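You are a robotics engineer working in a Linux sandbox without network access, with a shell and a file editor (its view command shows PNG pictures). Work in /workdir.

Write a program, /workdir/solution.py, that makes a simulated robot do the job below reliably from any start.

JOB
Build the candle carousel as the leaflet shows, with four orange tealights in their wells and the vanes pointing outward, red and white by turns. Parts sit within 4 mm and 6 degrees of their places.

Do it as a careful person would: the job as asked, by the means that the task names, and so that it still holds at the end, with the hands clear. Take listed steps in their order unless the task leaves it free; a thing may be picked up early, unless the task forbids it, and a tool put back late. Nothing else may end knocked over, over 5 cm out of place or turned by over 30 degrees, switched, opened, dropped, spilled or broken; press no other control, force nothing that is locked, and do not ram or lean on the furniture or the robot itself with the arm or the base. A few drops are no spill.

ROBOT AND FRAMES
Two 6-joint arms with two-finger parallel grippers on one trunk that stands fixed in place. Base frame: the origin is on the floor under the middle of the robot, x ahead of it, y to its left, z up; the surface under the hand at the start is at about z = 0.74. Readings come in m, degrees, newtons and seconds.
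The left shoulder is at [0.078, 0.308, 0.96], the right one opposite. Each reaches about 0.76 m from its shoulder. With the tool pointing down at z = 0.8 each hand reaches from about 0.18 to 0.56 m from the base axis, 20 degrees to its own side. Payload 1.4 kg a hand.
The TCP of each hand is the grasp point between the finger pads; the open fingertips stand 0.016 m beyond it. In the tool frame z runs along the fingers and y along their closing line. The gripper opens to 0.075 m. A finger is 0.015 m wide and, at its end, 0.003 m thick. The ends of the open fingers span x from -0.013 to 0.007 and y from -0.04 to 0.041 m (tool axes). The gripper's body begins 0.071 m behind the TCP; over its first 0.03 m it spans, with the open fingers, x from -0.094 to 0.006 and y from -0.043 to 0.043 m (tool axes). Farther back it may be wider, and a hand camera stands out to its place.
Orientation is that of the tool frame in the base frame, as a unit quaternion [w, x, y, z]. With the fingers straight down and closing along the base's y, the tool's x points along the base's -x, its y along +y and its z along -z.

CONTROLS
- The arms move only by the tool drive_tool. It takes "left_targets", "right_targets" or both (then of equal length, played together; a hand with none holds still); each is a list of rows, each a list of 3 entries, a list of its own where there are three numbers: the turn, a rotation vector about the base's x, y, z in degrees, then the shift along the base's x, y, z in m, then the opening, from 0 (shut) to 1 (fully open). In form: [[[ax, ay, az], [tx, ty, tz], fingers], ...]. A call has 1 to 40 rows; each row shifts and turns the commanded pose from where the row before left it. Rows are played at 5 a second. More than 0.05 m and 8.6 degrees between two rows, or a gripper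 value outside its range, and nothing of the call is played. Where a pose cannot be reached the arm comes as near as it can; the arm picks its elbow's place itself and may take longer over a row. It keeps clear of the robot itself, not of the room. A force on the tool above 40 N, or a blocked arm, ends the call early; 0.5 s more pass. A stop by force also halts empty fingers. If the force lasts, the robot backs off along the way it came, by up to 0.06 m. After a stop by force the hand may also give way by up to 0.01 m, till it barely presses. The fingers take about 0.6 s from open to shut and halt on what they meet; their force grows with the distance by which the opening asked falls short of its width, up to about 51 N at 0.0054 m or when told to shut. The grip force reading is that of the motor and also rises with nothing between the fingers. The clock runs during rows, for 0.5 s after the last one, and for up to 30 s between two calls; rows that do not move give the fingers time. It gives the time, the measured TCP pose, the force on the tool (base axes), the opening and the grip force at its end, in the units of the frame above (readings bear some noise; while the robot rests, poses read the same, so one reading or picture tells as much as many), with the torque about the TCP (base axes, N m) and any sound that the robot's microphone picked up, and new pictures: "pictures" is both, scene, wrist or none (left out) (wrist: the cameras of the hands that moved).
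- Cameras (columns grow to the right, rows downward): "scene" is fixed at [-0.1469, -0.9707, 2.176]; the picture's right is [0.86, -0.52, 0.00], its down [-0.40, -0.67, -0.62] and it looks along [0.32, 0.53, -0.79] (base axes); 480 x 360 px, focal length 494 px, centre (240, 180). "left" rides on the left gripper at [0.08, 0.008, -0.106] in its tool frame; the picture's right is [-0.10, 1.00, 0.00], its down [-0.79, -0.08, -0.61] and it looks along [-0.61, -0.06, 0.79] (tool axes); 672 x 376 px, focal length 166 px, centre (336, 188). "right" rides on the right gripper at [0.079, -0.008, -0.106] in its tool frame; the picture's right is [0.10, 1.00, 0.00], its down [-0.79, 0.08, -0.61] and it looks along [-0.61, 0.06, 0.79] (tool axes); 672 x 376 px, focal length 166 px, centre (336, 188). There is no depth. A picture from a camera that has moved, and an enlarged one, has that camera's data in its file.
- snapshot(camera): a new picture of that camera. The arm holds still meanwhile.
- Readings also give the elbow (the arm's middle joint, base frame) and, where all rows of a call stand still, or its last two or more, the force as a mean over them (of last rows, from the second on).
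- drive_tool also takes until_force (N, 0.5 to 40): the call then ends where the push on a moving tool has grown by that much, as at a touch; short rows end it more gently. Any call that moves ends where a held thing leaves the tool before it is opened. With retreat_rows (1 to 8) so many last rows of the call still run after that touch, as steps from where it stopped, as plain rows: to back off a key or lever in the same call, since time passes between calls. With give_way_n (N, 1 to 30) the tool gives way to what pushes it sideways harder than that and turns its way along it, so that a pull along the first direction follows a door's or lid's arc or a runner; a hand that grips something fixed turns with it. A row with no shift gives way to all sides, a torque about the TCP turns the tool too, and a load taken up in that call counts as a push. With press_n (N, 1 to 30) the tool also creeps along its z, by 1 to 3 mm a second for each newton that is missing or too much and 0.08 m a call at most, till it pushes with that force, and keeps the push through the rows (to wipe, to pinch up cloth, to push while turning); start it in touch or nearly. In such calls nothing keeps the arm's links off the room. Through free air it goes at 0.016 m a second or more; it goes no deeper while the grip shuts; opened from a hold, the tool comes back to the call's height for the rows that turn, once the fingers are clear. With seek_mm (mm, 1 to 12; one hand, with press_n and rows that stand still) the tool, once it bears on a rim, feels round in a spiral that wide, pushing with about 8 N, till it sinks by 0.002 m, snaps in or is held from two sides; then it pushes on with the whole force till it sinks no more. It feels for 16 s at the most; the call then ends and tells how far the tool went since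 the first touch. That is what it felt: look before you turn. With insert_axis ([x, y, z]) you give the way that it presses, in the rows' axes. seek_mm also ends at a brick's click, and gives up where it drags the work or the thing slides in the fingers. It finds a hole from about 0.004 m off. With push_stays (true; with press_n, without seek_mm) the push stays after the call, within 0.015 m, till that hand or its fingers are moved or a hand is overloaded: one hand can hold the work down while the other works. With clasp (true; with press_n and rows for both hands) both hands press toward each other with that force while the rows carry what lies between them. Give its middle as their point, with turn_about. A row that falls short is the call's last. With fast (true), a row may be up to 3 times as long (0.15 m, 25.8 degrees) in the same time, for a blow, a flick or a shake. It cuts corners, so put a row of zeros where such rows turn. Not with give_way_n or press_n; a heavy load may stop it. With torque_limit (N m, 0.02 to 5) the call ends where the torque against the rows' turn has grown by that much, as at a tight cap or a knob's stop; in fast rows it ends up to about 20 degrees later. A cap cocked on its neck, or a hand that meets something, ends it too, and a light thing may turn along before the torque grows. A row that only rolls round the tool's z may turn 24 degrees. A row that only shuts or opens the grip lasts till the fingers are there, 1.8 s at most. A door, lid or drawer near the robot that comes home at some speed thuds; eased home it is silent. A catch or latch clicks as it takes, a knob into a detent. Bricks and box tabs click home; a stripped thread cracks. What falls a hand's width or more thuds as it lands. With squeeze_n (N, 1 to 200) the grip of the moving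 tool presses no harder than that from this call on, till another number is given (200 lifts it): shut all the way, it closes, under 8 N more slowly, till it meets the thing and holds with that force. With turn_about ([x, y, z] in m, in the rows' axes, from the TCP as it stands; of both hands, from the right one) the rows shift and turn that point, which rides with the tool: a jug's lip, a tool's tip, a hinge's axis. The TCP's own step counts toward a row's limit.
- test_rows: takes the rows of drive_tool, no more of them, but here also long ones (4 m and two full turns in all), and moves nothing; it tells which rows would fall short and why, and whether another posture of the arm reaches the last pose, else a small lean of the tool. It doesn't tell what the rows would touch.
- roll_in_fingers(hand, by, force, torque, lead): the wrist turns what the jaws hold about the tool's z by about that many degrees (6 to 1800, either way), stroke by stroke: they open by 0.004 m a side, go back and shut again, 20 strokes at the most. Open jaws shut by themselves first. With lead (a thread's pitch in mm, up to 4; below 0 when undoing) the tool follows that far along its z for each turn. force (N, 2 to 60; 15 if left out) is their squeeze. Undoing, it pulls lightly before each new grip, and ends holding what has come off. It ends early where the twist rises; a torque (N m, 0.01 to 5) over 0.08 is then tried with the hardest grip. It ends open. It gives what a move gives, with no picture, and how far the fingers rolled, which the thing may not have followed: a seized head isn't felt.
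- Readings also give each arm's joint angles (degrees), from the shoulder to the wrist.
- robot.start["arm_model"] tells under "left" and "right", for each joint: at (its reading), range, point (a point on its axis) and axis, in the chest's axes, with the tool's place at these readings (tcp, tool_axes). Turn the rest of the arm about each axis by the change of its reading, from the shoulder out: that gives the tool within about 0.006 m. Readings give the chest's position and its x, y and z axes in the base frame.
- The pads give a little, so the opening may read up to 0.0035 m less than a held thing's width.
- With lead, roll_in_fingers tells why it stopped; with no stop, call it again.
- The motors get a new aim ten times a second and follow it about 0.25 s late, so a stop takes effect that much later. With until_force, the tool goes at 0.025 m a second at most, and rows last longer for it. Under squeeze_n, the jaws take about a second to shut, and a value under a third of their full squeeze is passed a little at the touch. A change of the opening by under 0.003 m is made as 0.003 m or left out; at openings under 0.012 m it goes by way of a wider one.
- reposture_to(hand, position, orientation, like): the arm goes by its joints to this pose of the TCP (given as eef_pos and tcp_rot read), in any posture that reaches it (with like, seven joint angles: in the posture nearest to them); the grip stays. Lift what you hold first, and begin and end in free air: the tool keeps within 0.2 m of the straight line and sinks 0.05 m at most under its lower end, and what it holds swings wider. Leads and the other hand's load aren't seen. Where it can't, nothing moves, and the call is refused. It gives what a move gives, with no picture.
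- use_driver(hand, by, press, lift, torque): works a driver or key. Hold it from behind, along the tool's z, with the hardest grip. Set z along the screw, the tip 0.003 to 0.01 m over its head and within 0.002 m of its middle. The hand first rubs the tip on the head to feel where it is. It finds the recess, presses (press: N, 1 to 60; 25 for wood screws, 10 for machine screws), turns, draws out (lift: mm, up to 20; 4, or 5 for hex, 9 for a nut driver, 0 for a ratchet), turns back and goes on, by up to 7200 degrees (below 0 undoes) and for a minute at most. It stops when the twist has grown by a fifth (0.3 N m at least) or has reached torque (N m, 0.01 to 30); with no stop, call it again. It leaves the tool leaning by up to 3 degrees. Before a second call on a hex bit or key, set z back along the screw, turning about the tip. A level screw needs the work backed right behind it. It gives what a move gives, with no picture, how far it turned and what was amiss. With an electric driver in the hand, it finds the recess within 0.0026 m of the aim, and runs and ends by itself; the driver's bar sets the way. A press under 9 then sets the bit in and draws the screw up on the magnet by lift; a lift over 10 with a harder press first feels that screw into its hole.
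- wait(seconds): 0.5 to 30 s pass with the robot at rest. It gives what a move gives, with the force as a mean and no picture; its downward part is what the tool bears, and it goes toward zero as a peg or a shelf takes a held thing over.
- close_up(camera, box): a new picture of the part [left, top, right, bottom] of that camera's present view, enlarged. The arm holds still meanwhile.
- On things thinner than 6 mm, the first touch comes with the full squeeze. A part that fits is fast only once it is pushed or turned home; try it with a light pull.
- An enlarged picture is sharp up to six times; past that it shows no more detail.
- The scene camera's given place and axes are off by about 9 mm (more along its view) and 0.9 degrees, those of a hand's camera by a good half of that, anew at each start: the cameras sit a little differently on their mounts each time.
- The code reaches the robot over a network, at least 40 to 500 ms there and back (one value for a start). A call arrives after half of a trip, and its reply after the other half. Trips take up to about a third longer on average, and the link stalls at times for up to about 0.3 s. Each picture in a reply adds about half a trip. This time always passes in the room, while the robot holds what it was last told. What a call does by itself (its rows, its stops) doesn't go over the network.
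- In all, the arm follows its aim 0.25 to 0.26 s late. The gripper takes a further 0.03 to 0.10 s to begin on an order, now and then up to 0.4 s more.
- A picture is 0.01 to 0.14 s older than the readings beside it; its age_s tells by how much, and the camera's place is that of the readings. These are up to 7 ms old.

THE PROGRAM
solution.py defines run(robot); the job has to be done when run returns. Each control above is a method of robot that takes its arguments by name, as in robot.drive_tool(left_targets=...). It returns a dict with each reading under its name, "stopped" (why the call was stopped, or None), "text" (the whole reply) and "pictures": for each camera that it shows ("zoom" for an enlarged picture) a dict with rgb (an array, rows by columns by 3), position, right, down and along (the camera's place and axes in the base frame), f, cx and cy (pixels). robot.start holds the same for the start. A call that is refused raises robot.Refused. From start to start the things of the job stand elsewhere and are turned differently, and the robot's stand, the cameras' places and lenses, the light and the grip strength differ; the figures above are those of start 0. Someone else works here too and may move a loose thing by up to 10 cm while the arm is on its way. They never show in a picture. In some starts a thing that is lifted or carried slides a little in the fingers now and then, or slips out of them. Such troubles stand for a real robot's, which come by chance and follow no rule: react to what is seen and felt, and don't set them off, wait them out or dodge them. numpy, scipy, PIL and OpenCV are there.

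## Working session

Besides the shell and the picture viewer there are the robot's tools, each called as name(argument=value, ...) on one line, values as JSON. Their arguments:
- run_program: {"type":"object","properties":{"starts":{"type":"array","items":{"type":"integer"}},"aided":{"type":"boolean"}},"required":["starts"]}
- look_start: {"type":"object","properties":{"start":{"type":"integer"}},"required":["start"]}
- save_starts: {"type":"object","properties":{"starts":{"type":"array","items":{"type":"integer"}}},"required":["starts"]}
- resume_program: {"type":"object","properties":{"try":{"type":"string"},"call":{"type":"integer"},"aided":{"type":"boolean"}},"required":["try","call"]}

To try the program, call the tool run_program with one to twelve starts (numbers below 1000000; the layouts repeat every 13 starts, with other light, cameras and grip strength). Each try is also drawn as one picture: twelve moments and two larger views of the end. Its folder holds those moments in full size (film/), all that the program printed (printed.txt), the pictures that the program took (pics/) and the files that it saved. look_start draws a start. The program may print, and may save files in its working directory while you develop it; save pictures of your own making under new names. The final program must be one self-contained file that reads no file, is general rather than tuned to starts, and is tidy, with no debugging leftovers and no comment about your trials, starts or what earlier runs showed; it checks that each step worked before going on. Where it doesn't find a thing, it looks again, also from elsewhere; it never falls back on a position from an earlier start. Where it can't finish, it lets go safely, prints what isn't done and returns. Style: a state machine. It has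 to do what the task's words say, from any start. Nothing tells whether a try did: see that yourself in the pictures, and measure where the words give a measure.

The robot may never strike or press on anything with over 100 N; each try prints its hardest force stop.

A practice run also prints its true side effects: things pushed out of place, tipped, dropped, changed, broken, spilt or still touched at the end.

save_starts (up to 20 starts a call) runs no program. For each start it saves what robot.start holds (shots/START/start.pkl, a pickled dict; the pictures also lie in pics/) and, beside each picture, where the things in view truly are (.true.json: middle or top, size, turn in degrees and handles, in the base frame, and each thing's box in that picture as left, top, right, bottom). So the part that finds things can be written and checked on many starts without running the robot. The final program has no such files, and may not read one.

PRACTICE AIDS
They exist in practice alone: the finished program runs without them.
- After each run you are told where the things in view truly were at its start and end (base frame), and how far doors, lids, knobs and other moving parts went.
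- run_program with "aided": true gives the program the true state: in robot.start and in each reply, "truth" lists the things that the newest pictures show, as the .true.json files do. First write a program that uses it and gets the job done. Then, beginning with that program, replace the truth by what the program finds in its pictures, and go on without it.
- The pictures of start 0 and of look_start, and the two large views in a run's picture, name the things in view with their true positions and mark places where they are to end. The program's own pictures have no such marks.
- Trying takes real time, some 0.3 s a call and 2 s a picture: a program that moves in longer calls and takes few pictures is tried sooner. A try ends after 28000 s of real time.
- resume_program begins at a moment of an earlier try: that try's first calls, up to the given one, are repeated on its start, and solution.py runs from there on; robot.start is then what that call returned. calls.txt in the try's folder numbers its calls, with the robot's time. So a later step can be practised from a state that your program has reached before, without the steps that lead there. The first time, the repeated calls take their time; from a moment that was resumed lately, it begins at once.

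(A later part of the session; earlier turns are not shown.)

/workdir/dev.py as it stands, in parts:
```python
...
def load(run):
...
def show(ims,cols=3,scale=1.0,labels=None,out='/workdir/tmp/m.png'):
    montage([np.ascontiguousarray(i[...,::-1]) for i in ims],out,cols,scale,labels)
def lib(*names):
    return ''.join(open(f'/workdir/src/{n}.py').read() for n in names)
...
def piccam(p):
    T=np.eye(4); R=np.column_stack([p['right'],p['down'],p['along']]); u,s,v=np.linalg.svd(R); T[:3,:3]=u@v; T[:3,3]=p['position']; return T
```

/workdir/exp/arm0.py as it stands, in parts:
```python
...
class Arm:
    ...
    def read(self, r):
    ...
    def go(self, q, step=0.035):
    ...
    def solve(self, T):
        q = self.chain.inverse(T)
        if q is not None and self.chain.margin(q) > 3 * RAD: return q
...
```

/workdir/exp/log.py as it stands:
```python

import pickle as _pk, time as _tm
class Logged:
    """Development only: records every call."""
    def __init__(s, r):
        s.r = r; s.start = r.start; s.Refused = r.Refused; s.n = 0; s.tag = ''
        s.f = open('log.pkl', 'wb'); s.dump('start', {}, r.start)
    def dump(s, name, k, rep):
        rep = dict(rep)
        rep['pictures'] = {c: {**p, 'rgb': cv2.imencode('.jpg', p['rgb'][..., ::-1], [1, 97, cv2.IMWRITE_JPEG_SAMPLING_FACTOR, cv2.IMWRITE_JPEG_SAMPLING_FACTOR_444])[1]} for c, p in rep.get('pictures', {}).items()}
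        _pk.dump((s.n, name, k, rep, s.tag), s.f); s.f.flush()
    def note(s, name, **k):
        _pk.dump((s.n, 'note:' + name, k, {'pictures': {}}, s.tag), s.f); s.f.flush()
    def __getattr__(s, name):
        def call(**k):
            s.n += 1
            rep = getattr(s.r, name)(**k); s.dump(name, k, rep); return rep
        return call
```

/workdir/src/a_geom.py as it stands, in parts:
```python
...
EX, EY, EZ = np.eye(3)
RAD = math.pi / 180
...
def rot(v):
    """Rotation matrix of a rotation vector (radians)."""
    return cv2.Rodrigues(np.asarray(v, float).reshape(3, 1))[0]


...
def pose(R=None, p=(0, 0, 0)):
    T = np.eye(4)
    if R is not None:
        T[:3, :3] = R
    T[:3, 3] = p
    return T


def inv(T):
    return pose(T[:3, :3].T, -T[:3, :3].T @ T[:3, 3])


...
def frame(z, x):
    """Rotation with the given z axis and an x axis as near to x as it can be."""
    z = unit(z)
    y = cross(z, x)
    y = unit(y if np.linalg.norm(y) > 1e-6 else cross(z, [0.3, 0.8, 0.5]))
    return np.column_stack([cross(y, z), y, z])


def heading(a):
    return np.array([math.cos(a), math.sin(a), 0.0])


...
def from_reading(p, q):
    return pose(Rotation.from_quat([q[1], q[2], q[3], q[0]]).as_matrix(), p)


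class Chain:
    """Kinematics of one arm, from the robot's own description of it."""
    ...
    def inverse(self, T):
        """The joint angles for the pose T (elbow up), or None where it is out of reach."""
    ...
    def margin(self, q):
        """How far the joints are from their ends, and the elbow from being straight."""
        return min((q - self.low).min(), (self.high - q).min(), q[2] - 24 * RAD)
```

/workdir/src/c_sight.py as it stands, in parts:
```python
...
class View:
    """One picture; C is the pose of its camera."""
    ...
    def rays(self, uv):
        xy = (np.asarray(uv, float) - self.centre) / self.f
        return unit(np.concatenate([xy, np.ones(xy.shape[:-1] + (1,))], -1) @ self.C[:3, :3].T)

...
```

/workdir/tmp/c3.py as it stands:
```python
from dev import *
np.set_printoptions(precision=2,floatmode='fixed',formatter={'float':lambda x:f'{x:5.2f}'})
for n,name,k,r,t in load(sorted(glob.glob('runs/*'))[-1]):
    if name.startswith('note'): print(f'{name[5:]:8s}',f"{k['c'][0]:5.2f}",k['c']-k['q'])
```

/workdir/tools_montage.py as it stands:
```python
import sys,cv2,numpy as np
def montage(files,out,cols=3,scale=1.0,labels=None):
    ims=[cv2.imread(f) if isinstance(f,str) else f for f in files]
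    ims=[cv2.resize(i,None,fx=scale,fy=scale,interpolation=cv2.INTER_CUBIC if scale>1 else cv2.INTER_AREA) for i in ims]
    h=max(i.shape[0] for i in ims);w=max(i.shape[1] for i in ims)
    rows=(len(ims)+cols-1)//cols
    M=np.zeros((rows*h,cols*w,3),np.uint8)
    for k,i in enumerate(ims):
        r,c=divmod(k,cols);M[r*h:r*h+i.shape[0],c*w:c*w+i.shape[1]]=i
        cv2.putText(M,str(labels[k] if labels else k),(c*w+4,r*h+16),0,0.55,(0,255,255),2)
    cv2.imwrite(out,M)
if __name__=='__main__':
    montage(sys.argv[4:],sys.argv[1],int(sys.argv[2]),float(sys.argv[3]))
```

run_program(starts=[2])

```text
start 2: the program ran to its end; ended at 159 s after 75 calls; force stops 0; side effects: none; picture: runs/010_start2/film.png
truly, at the start (base frame, m): carousel base middle [0.464, 0.003, 0.753], turned 104.0 degrees; spindle middle [0.554, 0.387, 0.826], turned -89.0 degrees; wooden tree middle [0.38, 0.208, 0.787], turned -10.0 degrees; vane hub middle [0.606, 0.223, 0.761], turned -103.0 degrees; finial middle [0.554, 0.317, 0.786], turned -89.0 degrees; orange tealight middle [0.341, 0.359, 0.756], turned 18.0 degrees; orange tealight middle [0.335, 0.285, 0.756], turned -49.0 degrees; orange tealight middle [0.478, 0.383, 0.756], turned 145.0 degrees; orange tealight middle [0.426, 0.322, 0.756], turned -86.0 degrees; red vane middle [0.34, -0.179, 0.755], turned 135.0 degrees; white vane middle [0.446, -0.18, 0.765], turned -89.0 degrees; red vane middle [0.454, -0.328, 0.753], turned -114.0 degrees; white vane middle [0.356, -0.27, 0.76], turned -14.0 degrees; red vane middle [0.602, -0.169, 0.747], turned -98.0 degrees; white vane middle [0.528, -0.291, 0.765], turned -89.0 degrees; vane board middle [0.443, -0.238, 0.752], turned -89.0 degrees
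truly, at the end (base frame, m): carousel base middle [0.464, 0.003, 0.753], turned 104.0 degrees; spindle middle [0.554, 0.387, 0.826], turned -89.0 degrees; wooden tree middle [0.38, 0.208, 0.787], turned -10.0 degrees; vane hub middle [0.606, 0.223, 0.761], turned -103.0 degrees; finial middle [0.554, 0.317, 0.786], turned -89.0 degrees; orange tealight middle [0.341, 0.359, 0.756], turned 18.0 degrees; orange tealight middle [0.335, 0.285, 0.756], turned -49.0 degrees; orange tealight middle [0.478, 0.383, 0.756], turned 145.0 degrees; orange tealight middle [0.426, 0.322, 0.756], turned -86.0 degrees; red vane middle [0.34, -0.179, 0.755], turned 135.0 degrees; white vane middle [0.446, -0.18, 0.765], turned -89.0 degrees; red vane middle [0.454, -0.328, 0.753], turned -114.0 degrees; white vane middle [0.356, -0.27, 0.76], turned -14.0 degrees; red vane middle [0.602, -0.169, 0.747], turned -98.0 degrees; white vane middle [0.528, -0.291, 0.765], turned -89.0 degrees; vane board middle [0.443, -0.238, 0.752], turned -89.0 degrees
```

```bash
cd /workdir && ./py tmp/c3.py
```

```text
pre       2.00 [ 0.47  1.59  2.01  1.82  1.47  1.29]
up        2.15 [ 0.44  1.66  1.86  1.48  1.16  1.06]
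up        2.30 [ 0.43  1.49  1.84  1.30  1.16  0.93]
up        2.45 [ 0.45  1.57  1.86  1.34  1.24  0.96]
up        2.60 [ 0.30  1.41  1.62  1.32  0.99  0.84]
up        2.75 [ 0.25  1.57  1.67  1.36  0.95  0.76]
up        2.90 [ 0.30  1.49  1.74  1.51  1.01  0.75]
up        3.05 [ 0.21  1.19  1.37  1.32  1.03  0.48]
up        3.20 [ 0.30  1.33  1.48  1.34  1.09  0.51]
up        3.35 [ 0.40  1.50  1.66  1.54  1.22  0.65]
up        3.50 [ 0.30  1.58  1.75  1.61  1.09  0.70]
up        3.65 [ 0.38  1.61  1.85  1.45  1.20  0.69]
up        3.80 [ 0.30  1.47  1.57  1.40  1.11  0.81]
up        3.95 [ 0.44  1.58  1.65  1.45  1.23  0.97]
up        4.10 [ 0.48  1.28  1.34  1.21  1.31  0.83]
wait      4.10 [ 0.44  1.26  1.29  1.22  1.28  0.83]
wait      4.10 [ 0.42  1.24  1.23  1.20  1.29  0.82]
wait      4.10 [ 0.43  1.24  1.19  1.22  1.29  0.82]
down      3.80 [ 0.13  0.93  0.84  0.87  0.99  0.53]
down      3.50 [-0.08  0.64  0.56  0.56  0.69  0.25]
down      3.20 [-0.20  0.34  0.22  0.28  0.48 -0.07]
down      2.90 [-0.44  0.04 -0.12 -0.05  0.17 -0.28]
down      2.60 [-0.47 -0.23 -0.38 -0.34 -0.03 -0.58]
down      2.30 [-0.28 -0.51 -0.56 -0.59 -0.30 -0.88]
down      2.00 [-0.53 -0.78 -0.79 -0.87 -0.61 -1.09]
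down      1.70 [-0.31 -1.09 -0.79 -1.08 -0.79 -0.69]
down      1.40 [-0.47 -1.38 -1.07 -1.32 -1.12 -0.80]
down      1.10 [-0.31 -1.68 -1.02 -1.26 -0.83 -0.68]
down      0.80 [-0.44 -1.76 -0.35 -0.82 -1.12 -0.93]
down      0.50 [-0.29 -1.77 -0.55 -0.93 -0.92 -0.94]
down      0.20 [-0.28 -1.96 -0.76 -1.04 -0.93 -0.75]
down     -0.10 [-0.55 -2.06 -0.87 -1.09 -1.10 -0.80]
down     -0.40 [-0.48 -1.97 -0.74 -0.92 -1.10 -0.75]
down     -0.70 [-0.43 -2.09 -0.98 -0.99 -1.08 -0.76]
down     -1.00 [-0.54 -2.36 -1.26 -1.32 -1.23 -0.75]
down     -1.30 [-0.55 -1.99 -1.13 -1.13 -1.29 -0.77]
down     -1.60 [-0.66 -2.26 -1.40 -1.39 -1.42 -0.88]
down     -1.90 [-0.40 -2.07 -1.17 -1.31 -1.00 -0.74]
down     -2.20 [-0.57 -1.82 -0.86 -1.30 -1.22 -0.76]
down     -2.50 [-0.29 -2.09 -1.17 -1.29 -0.92 -0.85]
fast      2.00 [-0.01  0.94  1.13  1.17  1.29  1.05]
fast      2.00 [ 0.21  1.42  1.85  1.69  1.28  1.02]
fast      2.00 [ 0.13  1.20  1.94  1.80  1.28  1.03]
fast      2.10 [ 0.29  1.05  1.51  1.61  1.40  1.21]
fast      2.20 [ 0.11  1.15  1.92  1.86  1.19  1.04]
fast      2.30 [ 0.40  1.66  2.12  1.47  1.50  1.31]
mid       2.00 [ 0.11  1.60  2.01  1.50  0.96  0.94]
mid       2.00 [ 0.17  1.58  1.93  1.61  1.00  1.02]
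mid       2.00 [ 0.34  1.72  1.98  1.44  1.10  0.92]
mid       2.10 [ 0.36  1.82  2.20  1.62  1.05  1.05]
mid       2.20 [ 0.34  1.52  1.90  1.59  1.19  1.03]
mid       2.30 [ 0.18  1.20  0.90  0.71  0.95  0.83]
slow      2.00 [ 0.51  1.82  1.95  1.29  1.20  1.01]
slow      2.00 [ 0.20  1.42  1.57  1.05  1.06  1.13]
slow      2.00 [ 0.38  1.22  1.43  1.10  1.09  1.21]
slow      2.10 [ 0.26  1.54  1.79  1.30  0.99  1.01]
slow      2.20 [ 0.38  1.72  2.09  1.44  1.18  1.05]
slow      2.30 [ 0.27  1.82  2.20  1.53  1.14  1.14]
ease      2.00 [ 0.22  1.60  2.00  1.22  1.09  0.92]
ease      2.00 [ 0.34  1.35  1.60  1.09  1.17  1.13]
ease      2.00 [ 0.35  1.91  2.31  1.41  1.26  1.03]
ease      2.10 [ 0.25  1.70  1.97  1.24  1.17  0.90]
ease      2.20 [ 0.28  1.71  2.01  1.40  1.17  1.05]
ease      2.30 [ 0.41  1.78  2.20  1.28  1.29  1.12]
dither1   0.00 [ 0.04 -0.19  0.17 -0.33  0.04  0.43]
dither1   0.00 [-0.08  0.24  0.86  0.16 -0.04  0.02]
dither1   0.10 [-0.07  0.02  0.35 -0.22  0.11  0.32]
dither1   0.20 [-0.14 -0.56  0.56 -0.04 -0.01 -0.08]
dither1   0.30 [ 0.05  0.20  0.56 -0.12 -0.02 -0.04]
dither2   0.00 [ 0.02  0.21  1.18  0.42 -0.10  0.43]
dither2   0.00 [-0.19  0.33  0.22 -0.39 -0.11 -0.26]
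dither2   0.10 [ 0.02  0.63  1.01  0.39 -0.02  0.27]
dither2   0.20 [-0.04  0.55  0.91  0.31 -0.01  0.32]
dither2   0.30 [ 0.10  0.41  1.19  0.54  0.09  0.32]
```

View /workdir/tmp/m.png

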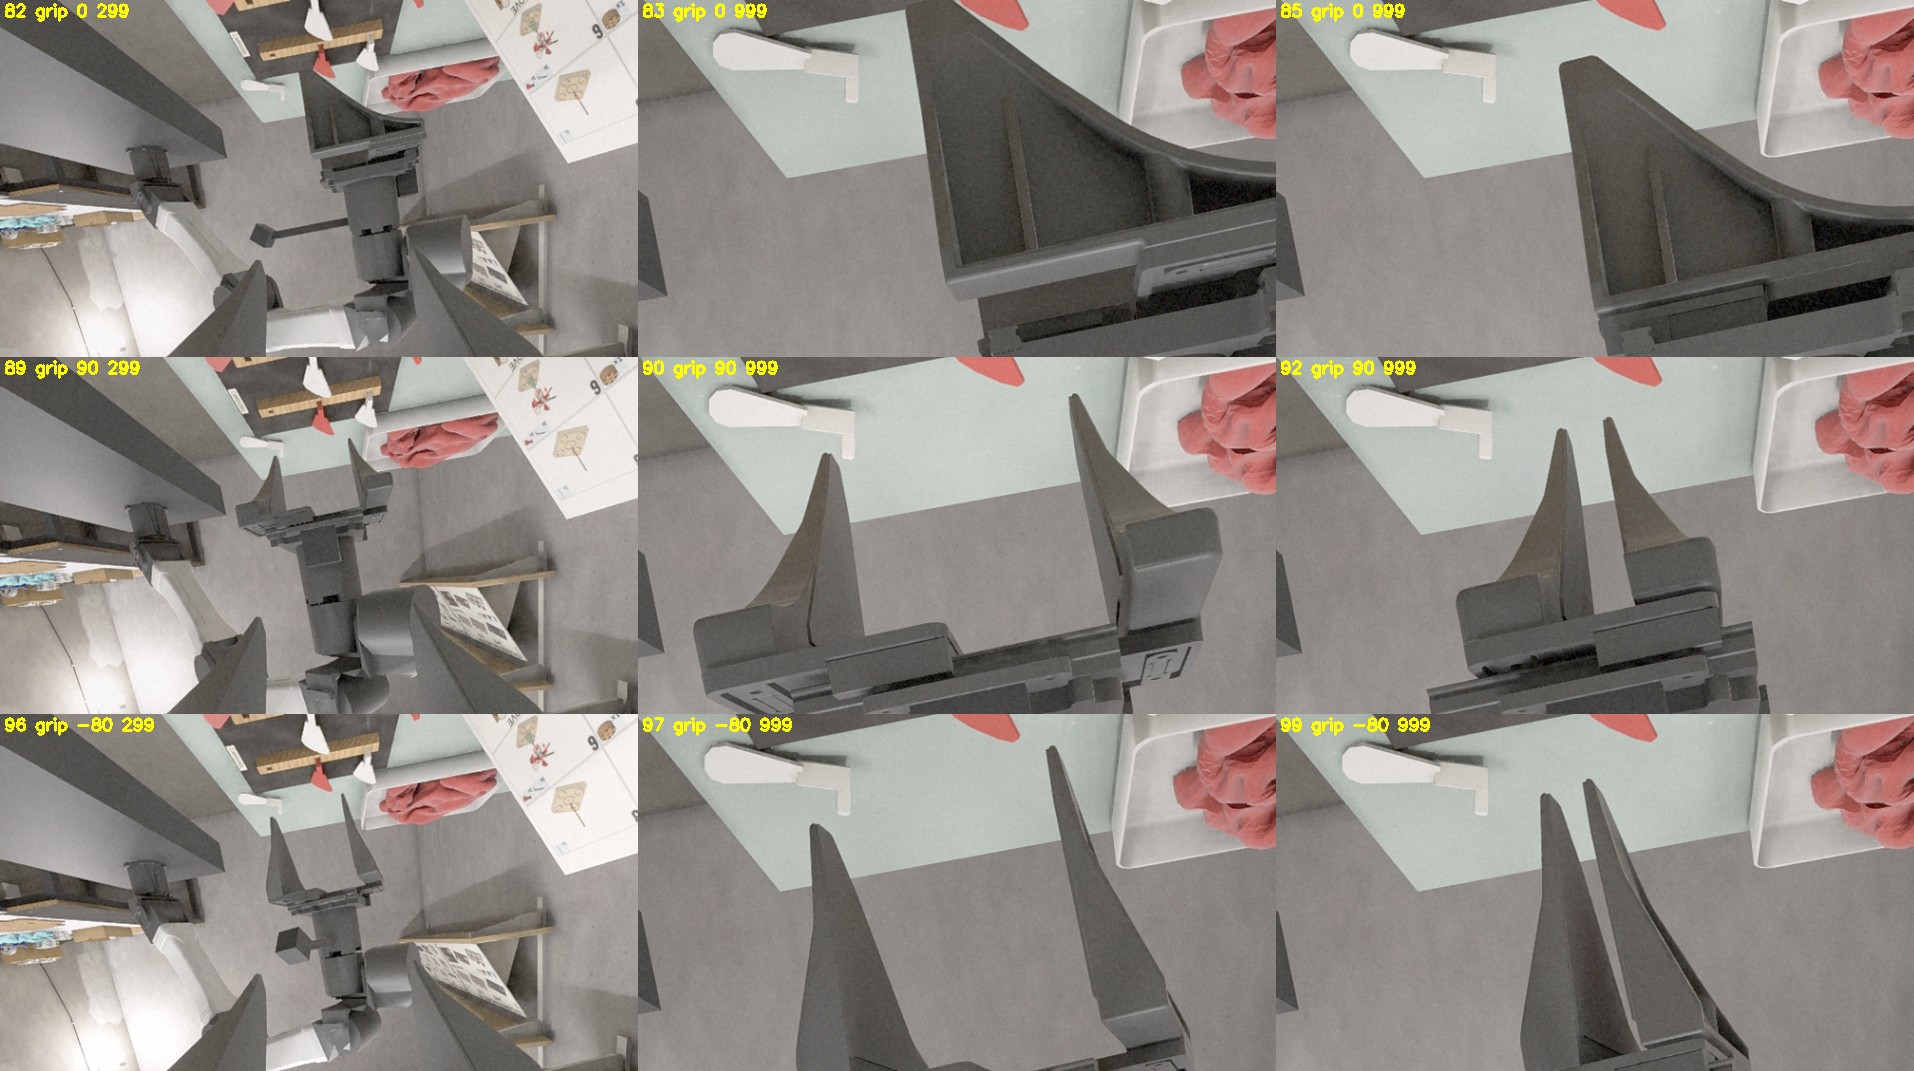

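```bash
cd /workdir && cat > exp/e6.py <<'E'

def run(robot):
    robot = Logged(robot)
    R = Arm(robot, 'right')
    T = pose(rot(EZ * 20 * RAD) @ rot(-EY * 25 * RAD) @ frame(-EZ, -EX), [0.45, -0.15, 0.96])
    R.go(R.solve(T)); q0 = R.q.copy()
    def play(tag, offs):
        R.play([q0 + RAD * np.array(o, float) for o in offs])
        robot.note(tag, c=(R.qc - q0) / RAD, q=(R.q - q0) / RAD, F=R.reply['right_wrist_force'], M=R.reply['right_wrist_torque'])
    Z = np.zeros(6); E = np.eye(6)
    for i in range(6): play('zero', [Z] * 8)
    for i in range(6): play('wiggle', [Z + 0.1, Z] + [Z] * 8)
    for j in range(5):
        for s in (1, -1): play(f'j{j}', [E[j] * s * (0.8 if j in (1, 2) else 0.5 if j else 0.2)] * 9)
    for j in (2, 3):
        for i in range(16): play(f'stair{j}', [E[j] * (0.7 + 0.1 * i)])
        for i in range(4): play(f'hold{j}', [E[j] * 2.2])
        q0 = R.q.copy()
    for j in (2, 3):
        for i in range(12): play(f'pulse{j}', [E[j] * -(0.9 + 0.1 * i)] * 2 + [Z + E[j] * (R.q - q0)[j] / RAD])
        q0 = R.q.copy()
E
cat src/a_geom.py exp/log.py exp/arm0.py exp/e6.py > solution.py
cat > tmp/c3.py <<'E'
from dev import *
np.set_printoptions(precision=2,floatmode='fixed',formatter={'float':lambda x:f'{x:5.2f}'})
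for n,name,k,r,t in load(sorted(glob.glob('runs/*'))[-1]):
    if name.startswith('note'): print(f'{name[5:]:6s}',k['q'][:5],(k['c']-k['q'])[1:4],k['F'],k['M'][1])
E
```

```text
(no output)
```

run_program(starts=[2])

```text
start 2: the program ran to its end; ended at 133 s after 87 calls; force stops 0; side effects: none; picture: runs/011_start2/film.png
truly, at the start (base frame, m): carousel base middle [0.464, 0.003, 0.753], turned 104.0 degrees; spindle middle [0.554, 0.387, 0.826], turned -89.0 degrees; wooden tree middle [0.38, 0.208, 0.787], turned -10.0 degrees; vane hub middle [0.606, 0.223, 0.761], turned -103.0 degrees; finial middle [0.554, 0.317, 0.786], turned -89.0 degrees; orange tealight middle [0.341, 0.359, 0.756], turned 18.0 degrees; orange tealight middle [0.335, 0.285, 0.756], turned -49.0 degrees; orange tealight middle [0.478, 0.383, 0.756], turned 145.0 degrees; orange tealight middle [0.426, 0.322, 0.756], turned -86.0 degrees; red vane middle [0.34, -0.179, 0.755], turned 135.0 degrees; white vane middle [0.446, -0.18, 0.765], turned -89.0 degrees; red vane middle [0.454, -0.328, 0.753], turned -114.0 degrees; white vane middle [0.356, -0.27, 0.76], turned -14.0 degrees; red vane middle [0.602, -0.169, 0.747], turned -98.0 degrees; white vane middle [0.528, -0.291, 0.765], turned -89.0 degrees; vane board middle [0.443, -0.238, 0.752], turned -89.0 degrees
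truly, at the end (base frame, m): carousel base middle [0.464, 0.003, 0.753], turned 104.0 degrees; spindle middle [0.554, 0.387, 0.826], turned -89.0 degrees; wooden tree middle [0.38, 0.208, 0.787], turned -10.0 degrees; vane hub middle [0.606, 0.223, 0.761], turned -103.0 degrees; finial middle [0.554, 0.317, 0.786], turned -89.0 degrees; orange tealight middle [0.341, 0.359, 0.756], turned 18.0 degrees; orange tealight middle [0.335, 0.285, 0.756], turned -49.0 degrees; orange tealight middle [0.478, 0.383, 0.756], turned 145.0 degrees; orange tealight middle [0.426, 0.322, 0.756], turned -86.0 degrees; red vane middle [0.34, -0.179, 0.755], turned 135.0 degrees; white vane middle [0.446, -0.18, 0.765], turned -89.0 degrees; red vane middle [0.454, -0.328, 0.753], turned -114.0 degrees; white vane middle [0.356, -0.27, 0.76], turned -14.0 degrees; red vane middle [0.602, -0.169, 0.747], turned -98.0 degrees; white vane middle [0.528, -0.291, 0.765], turned -89.0 degrees; vane board middle [0.443, -0.238, 0.752], turned -89.0 degrees
```

```bash
cd /workdir && ./py tmp/c3.py | tr -s ' '
```

```text
zero [-0.04 -0.10 0.04 -0.19 -0.09] [ 0.10 -0.04 0.19] [1.0, -0.2, -0.5] 0.0
zero [-0.05 -0.11 0.04 -0.19 -0.09] [ 0.11 -0.04 0.19] [0.8, 1.1, 0.2] -0.01
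zero [-0.06 -0.11 0.04 -0.18 -0.09] [ 0.11 -0.04 0.18] [0.4, 0.8, -0.1] -0.01
zero [-0.06 -0.11 0.04 -0.18 -0.09] [ 0.11 -0.04 0.18] [0.7, -0.4, -0.7] -0.01
zero [-0.07 -0.13 0.04 -0.18 -0.09] [ 0.13 -0.04 0.18] [0.6, 0.8, -0.5] -0.01
zero [-0.07 -0.13 0.04 -0.18 -0.09] [ 0.13 -0.04 0.18] [0.2, 0.6, 0.0] -0.02
wiggle [ 0.03 -0.11 0.04 -0.19 -0.08] [ 0.11 -0.04 0.19] [0.2, 0.4, 0.8] 0.03
wiggle [ 0.07 -0.11 0.04 -0.19 -0.08] [ 0.11 -0.04 0.19] [2.0, 1.6, 0.9] 0.02
wiggle [ 0.10 -0.10 0.05 -0.17 -0.10] [ 0.10 -0.05 0.17] [2.5, 1.0, 2.8] 0.02
wiggle [ 0.17 -0.11 0.10 -0.20 -0.08] [ 0.11 -0.10 0.20] [2.7, 0.0, 2.0] 0.03
wiggle [ 0.14 -0.09 0.13 -0.21 -0.08] [ 0.09 -0.13 0.21] [1.6, 0.2, 1.2] 0.06
wiggle [ 0.15 -0.10 0.13 -0.20 -0.08] [ 0.10 -0.13 0.20] [0.3, 0.5, 1.2] 0.07
j0 [ 0.18 -0.09 0.13 -0.20 -0.09] [ 0.09 -0.13 0.20] [-1.4, -0.7, -0.9] -0.01
j0 [-0.07 -0.09 0.13 -0.20 -0.09] [ 0.09 -0.13 0.20] [-1.1, 0.6, 0.5] 0.02
j1 [ 0.07 -0.02 0.10 -0.19 -0.09] [ 0.82 -0.10 0.19] [-1.5, -0.9, 0.2] 0.01
j1 [ 0.12 -0.12 0.11 -0.19 -0.07] [-0.68 -0.11 0.19] [-1.2, -0.4, -2.4] -0.01
j2 [ 0.16 -0.10 0.30 -0.23 0.02] [ 0.10 0.50 0.23] [3.1, 1.8, 2.1] -0.01
j2 [ 0.13 -0.09 0.21 -0.21 -0.08] [ 0.09 -1.01 0.21] [-4.8, -2.6, -4.1] -0.07
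j3 [ 0.19 -0.06 0.14 -0.08 0.00] [ 0.06 -0.14 0.58] [-1.5, -1.4, -1.5] -0.11
j3 [ 0.12 -0.10 0.14 -0.09 -0.08] [ 0.10 -0.14 -0.41] [0.3, -0.4, 0.3] 0.02
j4 [ 0.04 -0.13 0.18 -0.14 0.02] [ 0.13 -0.18 0.14] [1.4, 0.7, -0.1] 0.04
j4 [-0.04 -0.09 0.14 -0.10 -0.20] [ 0.09 -0.14 0.10] [0.6, 0.4, 0.3] -0.01
stair2 [ 0.03 -0.11 0.20 -0.12 -0.08] [ 0.11 0.50 0.12] [1.1, 0.9, 1.0] 0.0
stair2 [ 0.03 -0.10 0.20 -0.13 -0.08] [ 0.10 0.60 0.13] [2.4, 1.3, 2.0] -0.04
stair2 [ 0.02 -0.10 0.22 -0.12 -0.08] [ 0.10 0.68 0.12] [1.9, 0.9, 1.0] 0.06
stair2 [ 0.07 -0.13 0.48 -0.13 -0.08] [ 0.13 0.52 0.13] [3.4, 1.8, 2.2] 0.02
stair2 [ 0.08 -0.12 0.49 -0.11 -0.09] [ 0.12 0.61 0.11] [3.8, 1.1, 3.6] 0.04
stair2 [ 0.05 -0.09 0.71 -0.11 -0.09] [ 0.09 0.49 0.11] [5.1, 2.2, 2.6] 0.0
stair2 [ 0.13 -0.08 0.72 -0.11 0.02] [ 0.08 0.58 0.11] [2.5, 1.1, 1.1] -0.05
stair2 [ 0.12 -0.08 0.73 -0.11 0.03] [ 0.08 0.67 0.11] [2.3, 0.9, 1.9] 0.0
stair2 [ 0.12 -0.10 0.79 -0.14 0.03] [ 0.10 0.71 0.14] [2.2, 0.3, 1.7] 0.0
stair2 [ 0.13 -0.09 0.80 -0.13 0.02] [ 0.09 0.80 0.13] [4.5, 1.2, 3.7] 0.03
stair2 [ 0.11 -0.08 1.03 -0.11 -0.06] [ 0.08 0.67 0.11] [2.8, 0.8, 3.0] 0.0
stair2 [ 0.10 -0.08 1.05 -0.11 -0.06] [ 0.08 0.75 0.11] [2.6, 1.3, 1.1] 0.0
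stair2 [ 0.05 -0.08 1.15 -0.11 -0.08] [ 0.08 0.75 0.11] [5.1, 2.1, 3.1] 0.0
stair2 [ 0.08 -0.12 1.38 -0.13 -0.07] [ 0.12 0.62 0.13] [4.9, 1.3, 2.9] 0.04
stair2 [ 0.10 -0.12 1.39 -0.12 0.00] [ 0.12 0.71 0.12] [3.8, 1.6, 2.3] 0.01
stair2 [ 0.06 -0.12 1.41 -0.11 0.01] [ 0.12 0.79 0.11] [3.8, 1.8, 2.9] 0.04
hold2 [ 0.06 -0.11 1.41 -0.11 0.01] [ 0.11 0.79 0.11] [4.8, 1.9, 3.6] 0.05
hold2 [ 0.06 -0.10 1.42 -0.11 0.01] [ 0.10 0.78 0.11] [4.9, 2.0, 2.8] 0.04
hold2 [-0.03 -0.08 1.44 -0.12 -0.07] [ 0.08 0.76 0.12] [3.0, 1.4, 2.2] 0.0
hold2 [-0.03 -0.10 1.49 -0.15 -0.07] [ 0.10 0.71 0.15] [3.3, 0.4, 2.6] 0.0
stair3 [ 0.05 -0.00 0.00 0.03 0.01] [ 0.00 -0.00 0.67] [-0.4, -0.7, -1.4] -0.05
stair3 [ 0.05 -0.00 0.00 0.03 0.01] [ 0.00 -0.00 0.77] [0.5, 0.0, -0.3] -0.09
stair3 [ 0.00 0.01 -0.04 0.05 -0.00] [-0.01 0.04 0.85] [0.4, -0.3, -1.2] -0.1
stair3 [-0.01 -0.01 -0.00 0.03 -0.00] [ 0.01 0.00 0.97] [0.5, 0.2, 0.9] -0.07
stair3 [ 0.05 -0.02 0.01 0.04 0.01] [ 0.02 -0.01 1.06] [1.8, 1.0, 0.8] -0.03
stair3 [ 0.09 -0.01 0.02 0.04 0.07] [ 0.01 -0.02 1.16] [0.2, -0.1, -0.6] -0.13
stair3 [ 0.15 -0.01 0.02 0.04 0.09] [ 0.01 -0.02 1.26] [0.5, 0.5, -0.2] -0.07
stair3 [ 0.16 -0.01 0.03 0.36 0.07] [ 0.01 -0.03 1.04] [-1.5, -0.2, -0.8] -0.09
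stair3 [ 0.14 -0.00 0.01 0.52 -0.00] [ 0.00 -0.01 0.98] [-0.6, -0.4, -0.9] -0.11
stair3 [ 0.08 0.00 0.00 0.52 0.01] [-0.00 -0.00 1.08] [-2.0, -0.2, 0.2] -0.12
stair3 [ 0.17 -0.02 -0.00 0.53 0.06] [ 0.02 0.00 1.17] [1.1, -0.9, 0.0] -0.1
stair3 [ 0.16 -0.02 0.00 0.53 0.06] [ 0.02 -0.00 1.27] [2.7, 0.4, 1.5] -0.09
stair3 [ 0.15 -0.02 0.03 0.65 0.02] [ 0.02 -0.03 1.25] [-0.3, 0.5, -0.4] -0.11
stair3 [ 0.14 -0.01 0.01 0.74 0.02] [ 0.01 -0.01 1.26] [0.6, -0.6, -1.7] -0.12
stair3 [ 0.12 -0.01 -0.01 0.81 -0.01] [ 0.01 0.01 1.29] [0.6, -0.5, -0.2] -0.09
stair3 [ 0.11 -0.02 0.00 0.82 -0.01] [ 0.02 -0.00 1.38] [1.5, 0.7, 0.0] -0.11
hold3 [ 0.11 -0.02 0.00 0.82 -0.01] [ 0.02 -0.00 1.38] [1.3, 0.4, -0.6] -0.11
hold3 [ 0.11 -0.01 0.01 0.82 -0.01] [ 0.01 -0.01 1.38] [1.0, 1.0, 0.0] -0.09
hold3 [ 0.11 -0.01 0.01 0.84 -0.01] [ 0.01 -0.01 1.36] [1.8, 0.3, -0.6] -0.11
hold3 [ 0.11 -0.01 0.01 0.84 -0.01] [ 0.01 -0.01 1.36] [1.1, 1.4, -0.1] -0.1
pulse2 [ 0.09 -0.03 0.02 -0.07 0.01] [ 0.03 -0.02 0.07] [-0.1, -1.0, -0.8] -0.02
pulse2 [ 0.06 -0.04 0.01 -0.07 0.02] [ 0.04 0.01 0.07] [0.7, -0.3, 0.5] 0.03
pulse2 [ 0.08 -0.04 0.01 -0.07 0.01] [ 0.04 0.01 0.07] [-3.4, -1.6, -0.2] -0.03
pulse2 [ 0.05 -0.03 -0.18 -0.06 -0.00] [ 0.03 0.19 0.06] [1.9, 1.7, 0.0] 0.0
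pulse2 [-0.05 -0.01 -0.17 -0.07 0.02] [ 0.01 -0.01 0.07] [-0.5, 0.7, 0.0] -0.02
pulse2 [ 0.05 -0.03 -0.18 -0.06 -0.00] [ 0.03 0.01 0.06] [-0.1, -1.1, 0.1] -0.05
pulse2 [ 0.02 -0.04 -0.18 -0.06 0.00] [ 0.04 0.00 0.06] [3.0, 0.6, 1.4] 0.03
pulse2 [ 0.04 -0.04 -0.18 -0.06 -0.00] [ 0.04 -0.00 0.06] [2.9, 0.7, 1.6] 0.0
pulse2 [-0.02 -0.01 -0.18 -0.07 0.02] [ 0.01 -0.00 0.07] [3.6, 2.0, 2.8] 0.04
pulse2 [ 0.02 -0.03 -0.18 -0.06 0.03] [ 0.03 0.00 0.06] [2.8, 1.6, 1.9] 0.05
pulse2 [-0.02 -0.06 -0.15 -0.07 0.01] [ 0.06 -0.03 0.07] [4.3, 1.3, 2.7] 0.04
pulse2 [-0.04 -0.03 -0.17 -0.05 0.02] [ 0.03 0.03 0.05] [2.6, 2.0, 1.3] 0.01
pulse3 [ 0.00 0.01 0.00 -0.00 0.00] [-0.01 -0.00 0.00] [0.8, -0.2, 0.7] 0.02
pulse3 [ 0.02 0.01 0.01 -0.00 -0.01] [-0.01 -0.01 -0.00] [-1.3, -0.6, 0.1] 0.01
pulse3 [ 0.07 0.02 0.01 -0.01 -0.02] [-0.02 -0.01 0.01] [-2.5, 0.2, -0.3] -0.02
pulse3 [ 0.16 0.02 0.01 -0.01 0.03] [-0.02 -0.01 -0.00] [-1.4, 0.2, -1.0] -0.01
pulse3 [ 0.13 0.01 -0.03 -0.13 0.05] [-0.01 0.03 0.12] [0.4, -0.2, -0.1] -0.01
pulse3 [ 0.09 -0.00 -0.02 -0.14 0.06] [ 0.00 0.02 0.01] [-1.2, 0.2, 0.2] -0.02
pulse3 [ 0.01 0.00 -0.02 -0.14 0.05] [-0.00 0.02 0.00] [0.4, 0.9, 0.6] 0.0
pulse3 [ 0.00 0.00 -0.00 -0.21 0.05] [-0.00 0.00 0.07] [-0.2, 0.7, 0.0] 0.01
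pulse3 [ 0.19 0.02 -0.03 -0.23 0.10] [-0.02 0.03 0.02] [2.7, 0.6, 0.6] 0.05
pulse3 [ 0.10 0.03 -0.04 -0.27 0.06] [-0.03 0.04 0.04] [0.8, 0.4, 0.1] -0.02
pulse3 [ 0.02 0.03 -0.04 -0.56 -0.01] [-0.03 0.04 0.29] [1.9, 0.6, 1.7] 0.01
pulse3 [ 0.06 0.04 -0.05 -0.57 0.06] [-0.04 0.05 0.01] [-0.4, -0.5, -0.5] -0.01
```

```bash
cd /workdir && cat > tmp/r1.py <<'E'
from dev import *
import json
exec(lib('a_geom'))
for n in range(13):
    s=pickle.load(open(f'shots/{n}/start.pkl','rb'))
    ch={a:Chain(s['arm_model'][a],pose(np.array(s['chest axes']).T,s['chest position'])) for a in('left','right')}
    th={}
    for c in('scene','left','right'):
        for t in json.load(open(f'shots/{n}/pics/000_{c}.true.json'))['things']: th[(t['name'],tuple(t['centre']))]=t
    b=np.array([t['centre'] for t in th.values() if t['name']=='carousel base'][0])
    rr=np.hypot(*(b[:2]-[.06,-.3])); rl=np.hypot(*(b[:2]-[.06,.3])); a0=math.atan2(b[1]+.3,b[0]-.06)
    def ok(a,T):
        q=ch[a].inverse(T); return q is not None and ch[a].margin(q)>6*RAD
    row=''
    for al in range(-180,180,15):
        d=heading(a0+al*RAD); best='.'
        for p in (0,10,-10,20,-20,30,-30,40,-40,50,-50):
            good=False
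            for side in(1,-1):
                R=frame(-EZ,-d*side)@rot(-EY*p*RAD)
                if all(ok('right',pose(R,np.r_[b[:2],z]+d*0.036)) for z in(0.935,0.96)): good=True
            if good: best=str(abs(p)//10); break
        row+=best
    al=math.atan2(b[1]-.3,b[0]-.06); need=[]
    for z in(0.785,0.85,0.92,0.98):
        need.append(min([abs(p) for p in range(-60,65,5) for y in range(-180,180,15) if ok('left',pose(frame(-EZ,-heading(al+y*RAD))@rot(-EY*p*RAD),np.r_[b[:2],z]+heading(al)*(0.07 if z<0.79 else 0)))]+[99]))
    far=lambda y,f:max(np.hypot(t['centre'][0]-.06,t['centre'][1]-y) for t in th.values() if f(t['name']))
    print(n,b[:2],f'rR {rr:.2f} rL {rl:.2f}',row,need,f"far vane {far(-.3,lambda s:s.endswith('vane')):.2f} left {far(.3,lambda s:s in('spindle','finial','vane hub','wooden tree','orange tealight')):.2f}")
print(np.degrees(ch['right'].low),np.degrees(ch['right'].high)); print((frame(-EZ,-EX)@rot(-EY*0.5))[:,2])
E
./py tmp/r1.py
```

```text
0 [ 0.471 -0.081] rR 0.47 rL 0.56 111112.23222222232.21111 [35, 20, 25, 35] far vane 0.50 left 0.53
1 [ 0.466 -0.062] rR 0.47 rL 0.54 111113.23222222232.31111 [35, 20, 20, 30] far vane 0.50 left 0.50
2 [0.464 0.003] rR 0.51 rL 0.50 22222..44333333344..2222 [20, 0, 15, 20] far vane 0.56 left 0.55
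3 [0.541 0.082] rR 0.61 rL 0.53 4445........5........544 [30, 5, 15, 25] far vane 0.57 left 0.57
4 [0.475 0.121] rR 0.59 rL 0.45 34455.....55555.....5544 [0, 0, 0, 10] far vane 0.59 left 0.55
5 [0.479 0.01 ] rR 0.52 rL 0.51 22232..54444344445..2322 [25, 0, 15, 20] far vane 0.50 left 0.55
6 [0.369 0.014] rR 0.44 rL 0.42 111101.12222222221.10111 [0, 0, 0, 10] far vane 0.49 left 0.46
7 [0.539 0.006] rR 0.57 rL 0.56 33344....5554555....4433 [40, 20, 30, 35] far vane 0.60 left 0.56
8 [0.454 0.103] rR 0.56 rL 0.44 33344....5544455....4433 [0, 0, 0, 10] far vane 0.59 left 0.58
9 [ 0.394 -0.037] rR 0.43 rL 0.47 111100101122222110100111 [15, 0, 0, 15] far vane 0.53 left 0.53
10 [0.433 0.073] rR 0.53 rL 0.44 22232..55444444455..2322 [0, 0, 0, 10] far vane 0.52 left 0.49
11 [0.511 0.042] rR 0.57 rL 0.52 33344....5544455....4433 [30, 0, 15, 25] far vane 0.61 left 0.59
12 [ 0.472 -0.098] rR 0.46 rL 0.57 111112.22222222222.21111 [40, 25, 30, 40] far vane 0.58 left 0.56
[-148.  -88.    2.  -88.    2. -118.] [173. 118. 175.  88. 178. 118.]
[ 0.4794  0.     -0.8776]
```

```bash
cd /workdir && cat > tmp/g3.py <<'E'
from dev import *
ims=[];lab=[]
for run in('runs/006_start4','runs/007_start2'):
  for n,name,k,r,t in load(run):
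    if 'left_gripper_width' in r: w=r
    if name=='close_up' and t=='fingers':
        p=r['pictures']['zoom']; print(run[-6:],n,k,round(p['f']),w[k['camera']+'_gripper_width'])
        if run[-1]=='4' and n in(2,5,6,8,9,12): ims.append(((p['rgb']/255.)**0.7*255).astype(np.uint8)); lab.append(f"{n} {p['f']:.0f}")
show(ims,3,0.95,lab)
E
./py tmp/g3.py | head -12; cat exp/e2.py | tail -22
```

```text
start4 2 {'camera': 'left', 'box': [183, 130, 489, 300]} 366 0.0749
start4 3 {'camera': 'left', 'box': [280, 154, 392, 216]} 999 0.0749
start4 5 {'camera': 'left', 'box': [183, 130, 489, 300]} 366 0.0378
start4 6 {'camera': 'left', 'box': [280, 154, 392, 216]} 999 0.0378
start4 8 {'camera': 'left', 'box': [183, 130, 489, 300]} 366 0.0148
start4 9 {'camera': 'left', 'box': [280, 154, 392, 216]} 999 0.0148
start4 11 {'camera': 'left', 'box': [183, 130, 489, 300]} 366 0.0
start4 12 {'camera': 'left', 'box': [280, 154, 392, 216]} 999 0.0
start4 15 {'camera': 'right', 'box': [183, 130, 489, 300]} 366 0.0749
start4 16 {'camera': 'right', 'box': [280, 154, 392, 216]} 999 0.0749
start4 18 {'camera': 'right', 'box': [183, 130, 489, 300]} 366 0.0378
start4 19 {'camera': 'right', 'box': [280, 154, 392, 216]} 999 0.0378
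        robot.tag = 'fingers'
        a.go(a.solve(pose(frame(-EZ, -EX), [0.25, 0.62 * (1 if a is L else -1), 0.97])))
        for g in (1, 0.5, 0.1):
            a.fingers(g); a.crop(336, 215, 2.2); a.crop(336, 185, 5)
        a.fingers(1); a.go(home[a])
    for a, s in ((L, 1), (R, -1)):
        robot.tag = 'kin'
        n = 0; last = a.q
        while n < 22:
            p = np.array([rng.uniform(0.25, 0.52), s * rng.uniform(-0.05, 0.3), rng.uniform(0.92, 1.03)])
            d = unit(B - p)
            z = unit(d * 0.6 - EZ + rng.normal(size=3) * 0.3)
            T = pose(frame(z, -heading(rng.uniform(-2.3, 2.3))), p); q = a.solve(T)
            if q is None or z[2] > -0.6: continue
            X = apply(inv(T @ a.mount()), B); uv = X[:2] / X[2] * 166.5 + [336, 188]
            if not (X[2] > 0 and 100 < uv[0] < 572 and 50 < uv[1] < 130): continue
            if np.linalg.norm(X) > 0.42: continue
            a.go(q); a.zoom(B, min(5, 7.5 * X[2])); n += 1
            if n % 6 == 0:
                for dq in (np.array([1, 1, 1, 1, 1, 1]), -np.array([1, 1, 1, 1, 1, 1])):
                    a.go(q + dq * 3 * RAD); a.go(q); a.zoom(B, min(5, 7.5 * X[2]))
        a.go(home[a])
```

View /workdir/tmp/m.png

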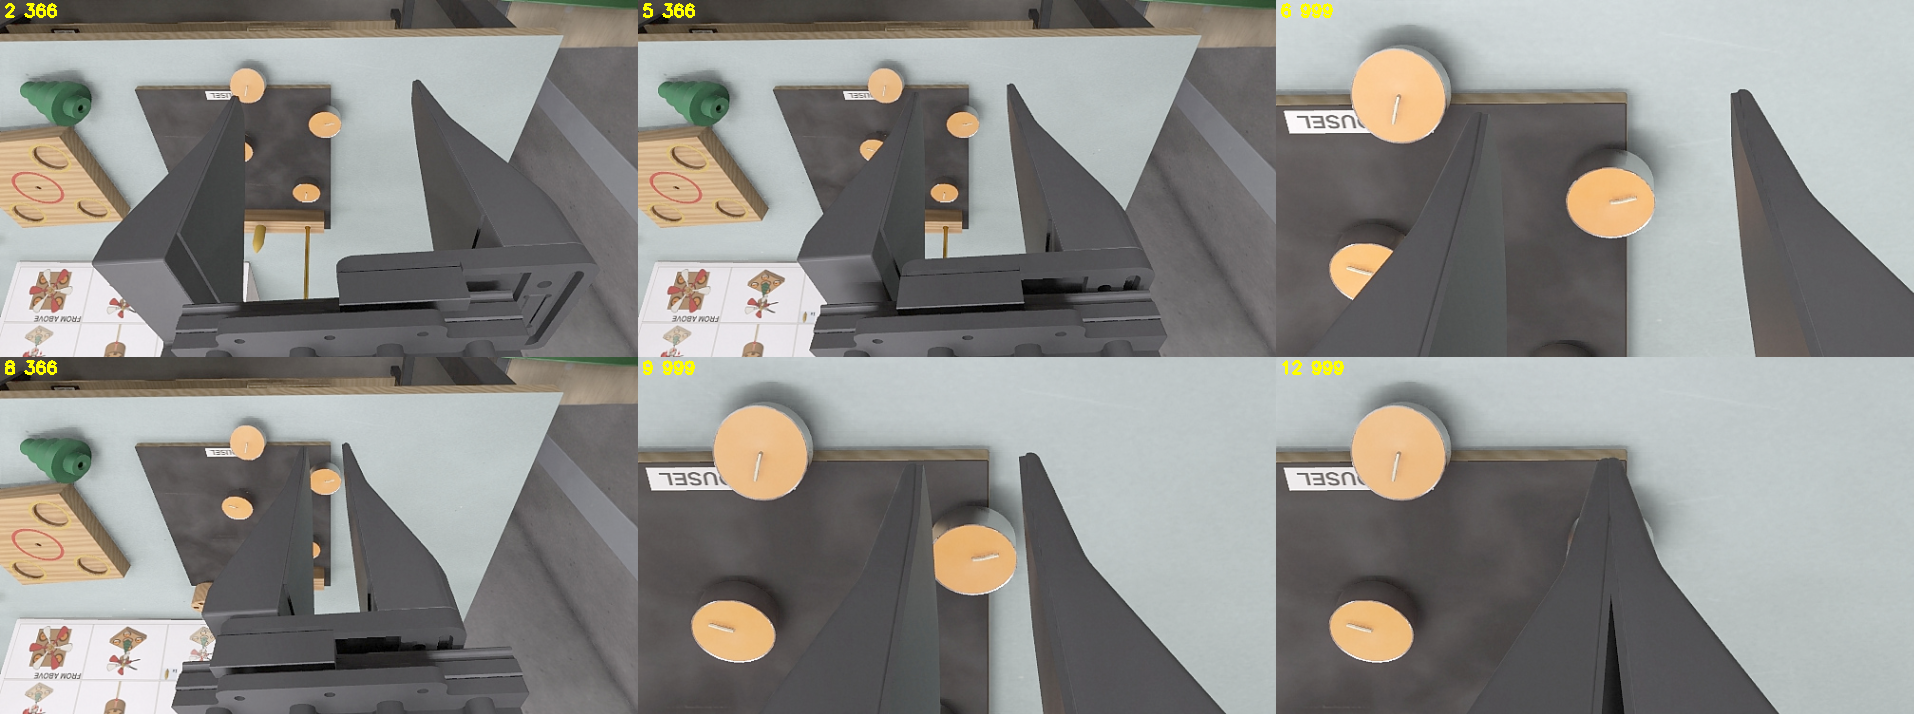

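```bash
cd /workdir && cat > tmp/g4.py <<'E'
exec(open('tmp/calib.py').read())
L=load('runs/009_start6'); P={}
for n,name,k,r,t in L:
    if name=='drive_tool': last=r
    if name=='close_up': P[n]=(r['pictures']['zoom'],from_reading(last['right_eef_pos'],last['right_tcp_rot']),last['right_gripper_width'])
def back(n,pts,org,axis,val):
    p,T,w=P[n]; v=View(p,inv(T)@piccam(p)); d=v.rays((np.array(pts,float)-org)/0.95); o=v.C[:3,3]
    return (o+d*((val-o[axis])/d[:,axis])[:,None])*1e3
np.set_printoptions(precision=1)
print('side 85 (tip front, tip back, flare..., front edge base)')
print(back(85,[(1560,63),(1597,56),(1660,105),(1740,165),(1810,195),(1900,207),(1596,298),(1602,318)],(1276,0),1,0.008))
print('side 82'); print(back(82,[(302,77),(312,160),(425,122),(424,137),(318,180),(415,160),(326,193),(418,194),(400,197),(345,186),(395,176),(362,280),(400,278),(250,237),(265,224),(275,236),(262,248),(345,222),(440,220),(468,220),(472,270),(430,285)],(0,0),1,0.01))
print('front 97,99'); print(back(97,[(812,826),(821,825),(797,1040),(1048,748),(1055,747),(1100,870),(1165,975),(1100,1000),(1182,1020)],(638,714),0,0.006))
print('front 96'); print(back(96,[(272,818),(342,795),(268,870),(283,900),(383,878),(288,912),(372,888),(277,938),(297,929),(310,945),(292,965),(315,912),(355,905),(330,995),(365,990),(370,948),(410,950),(425,990)],(0,714),0,-0.02))
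print('back 90,92'); print(back(90,[(824,455),(832,455),(806,520),(748,606),(695,622),(705,692),(1070,396),(1078,396),(1100,445),(1172,512),(1217,512),(1220,560)],(638,357),0,-0.03))
E
./py tmp/g4.py
```

```text
side 85 (tip front, tip back, flare..., front edge base)
[[  4.2   8.   -0.8]
 [ -6.9   8.   -0.2]
 [-24.2   8.  -14.9]
 [-46.6   8.  -33.4]
 [-67.    8.  -43.8]
 [-93.8   8.  -49.9]
 [  0.7   8.  -65.9]
 [ -0.6   8.  -71.9]]
side 82
[[   5.7   10.     8. ]
 [   4.5   10.   -67.4]
 [-111.4   10.   -44.1]
 [-110.2   10.   -57.6]
 [   0.4   10.   -87.4]
 [-100.8   10.   -78.2]
 [  -6.7   10.  -101.3]
 [-103.    10.  -111.9]
 [ -84.2   10.  -113. ]
 [ -27.3   10.   -96.2]
 [ -79.9   10.   -91.6]
 [ -38.    10.  -199.4]
 [ -80.9   10.  -200.9]
 [  82.2   10.  -139.3]
 [  63.3   10.  -126.9]
 [  54.2   10.  -140.8]
 [  70.7   10.  -152.6]
 [ -24.2   10.  -133.2]
 [-125.7   10.  -140.9]
 [-155.1   10.  -143.7]
 [-160.6   10.  -198.9]
 [-114.2   10.  -212.1]]
front 97,99
[[  6.  -39.1  -3.8]
 [  6.  -36.2  -4. ]
 [  6.  -54.  -63.8]
 [  6.   35.7   4.1]
 [  6.   37.8   4. ]
 [  6.   48.3 -29.6]
 [  6.   65.6 -60.5]
 [  6.   45.8 -64.8]
 [  6.   69.9 -73.5]]
front 96
[[ -20.   -47.2    4.3]
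 [ -20.    33.    12.7]
 [ -20.   -60.5  -47.9]
 [ -20.   -46.9  -82.9]
 [ -20.    71.   -73.2]
 [ -20.   -42.5  -97.1]
 [ -20.    58.6  -82. ]
 [ -20.   -61.1 -126.2]
 [ -20.   -33.8 -117.8]
 [ -20.   -19.8 -138.1]
 [ -20.   -46.2 -160.8]
 [ -20.    -9.2 -100.5]
 [ -20.    38.4  -97.8]
 [ -20.    -1.1 -201.8]
 [ -20.    43.2 -197.4]
 [ -20.    52.4 -147.3]
 [ -20.    97.3 -153.1]
 [ -20.   113.  -200.7]]
back 90,92
[[-30.   30.5 -13. ]
 [-30.   28.3 -13.2]
 [-30.   38.  -28.5]
 [-30.   58.2 -48.8]
 [-30.   74.4 -51.4]
 [-30.   74.9 -70.6]
 [-30.  -38.7  -6.2]
 [-30.  -40.9  -6.5]
 [-30.  -45.9 -18.9]
 [-30.  -64.7 -37.5]
 [-30.  -77.  -38.8]
 [-30.  -77.4 -51. ]]
```

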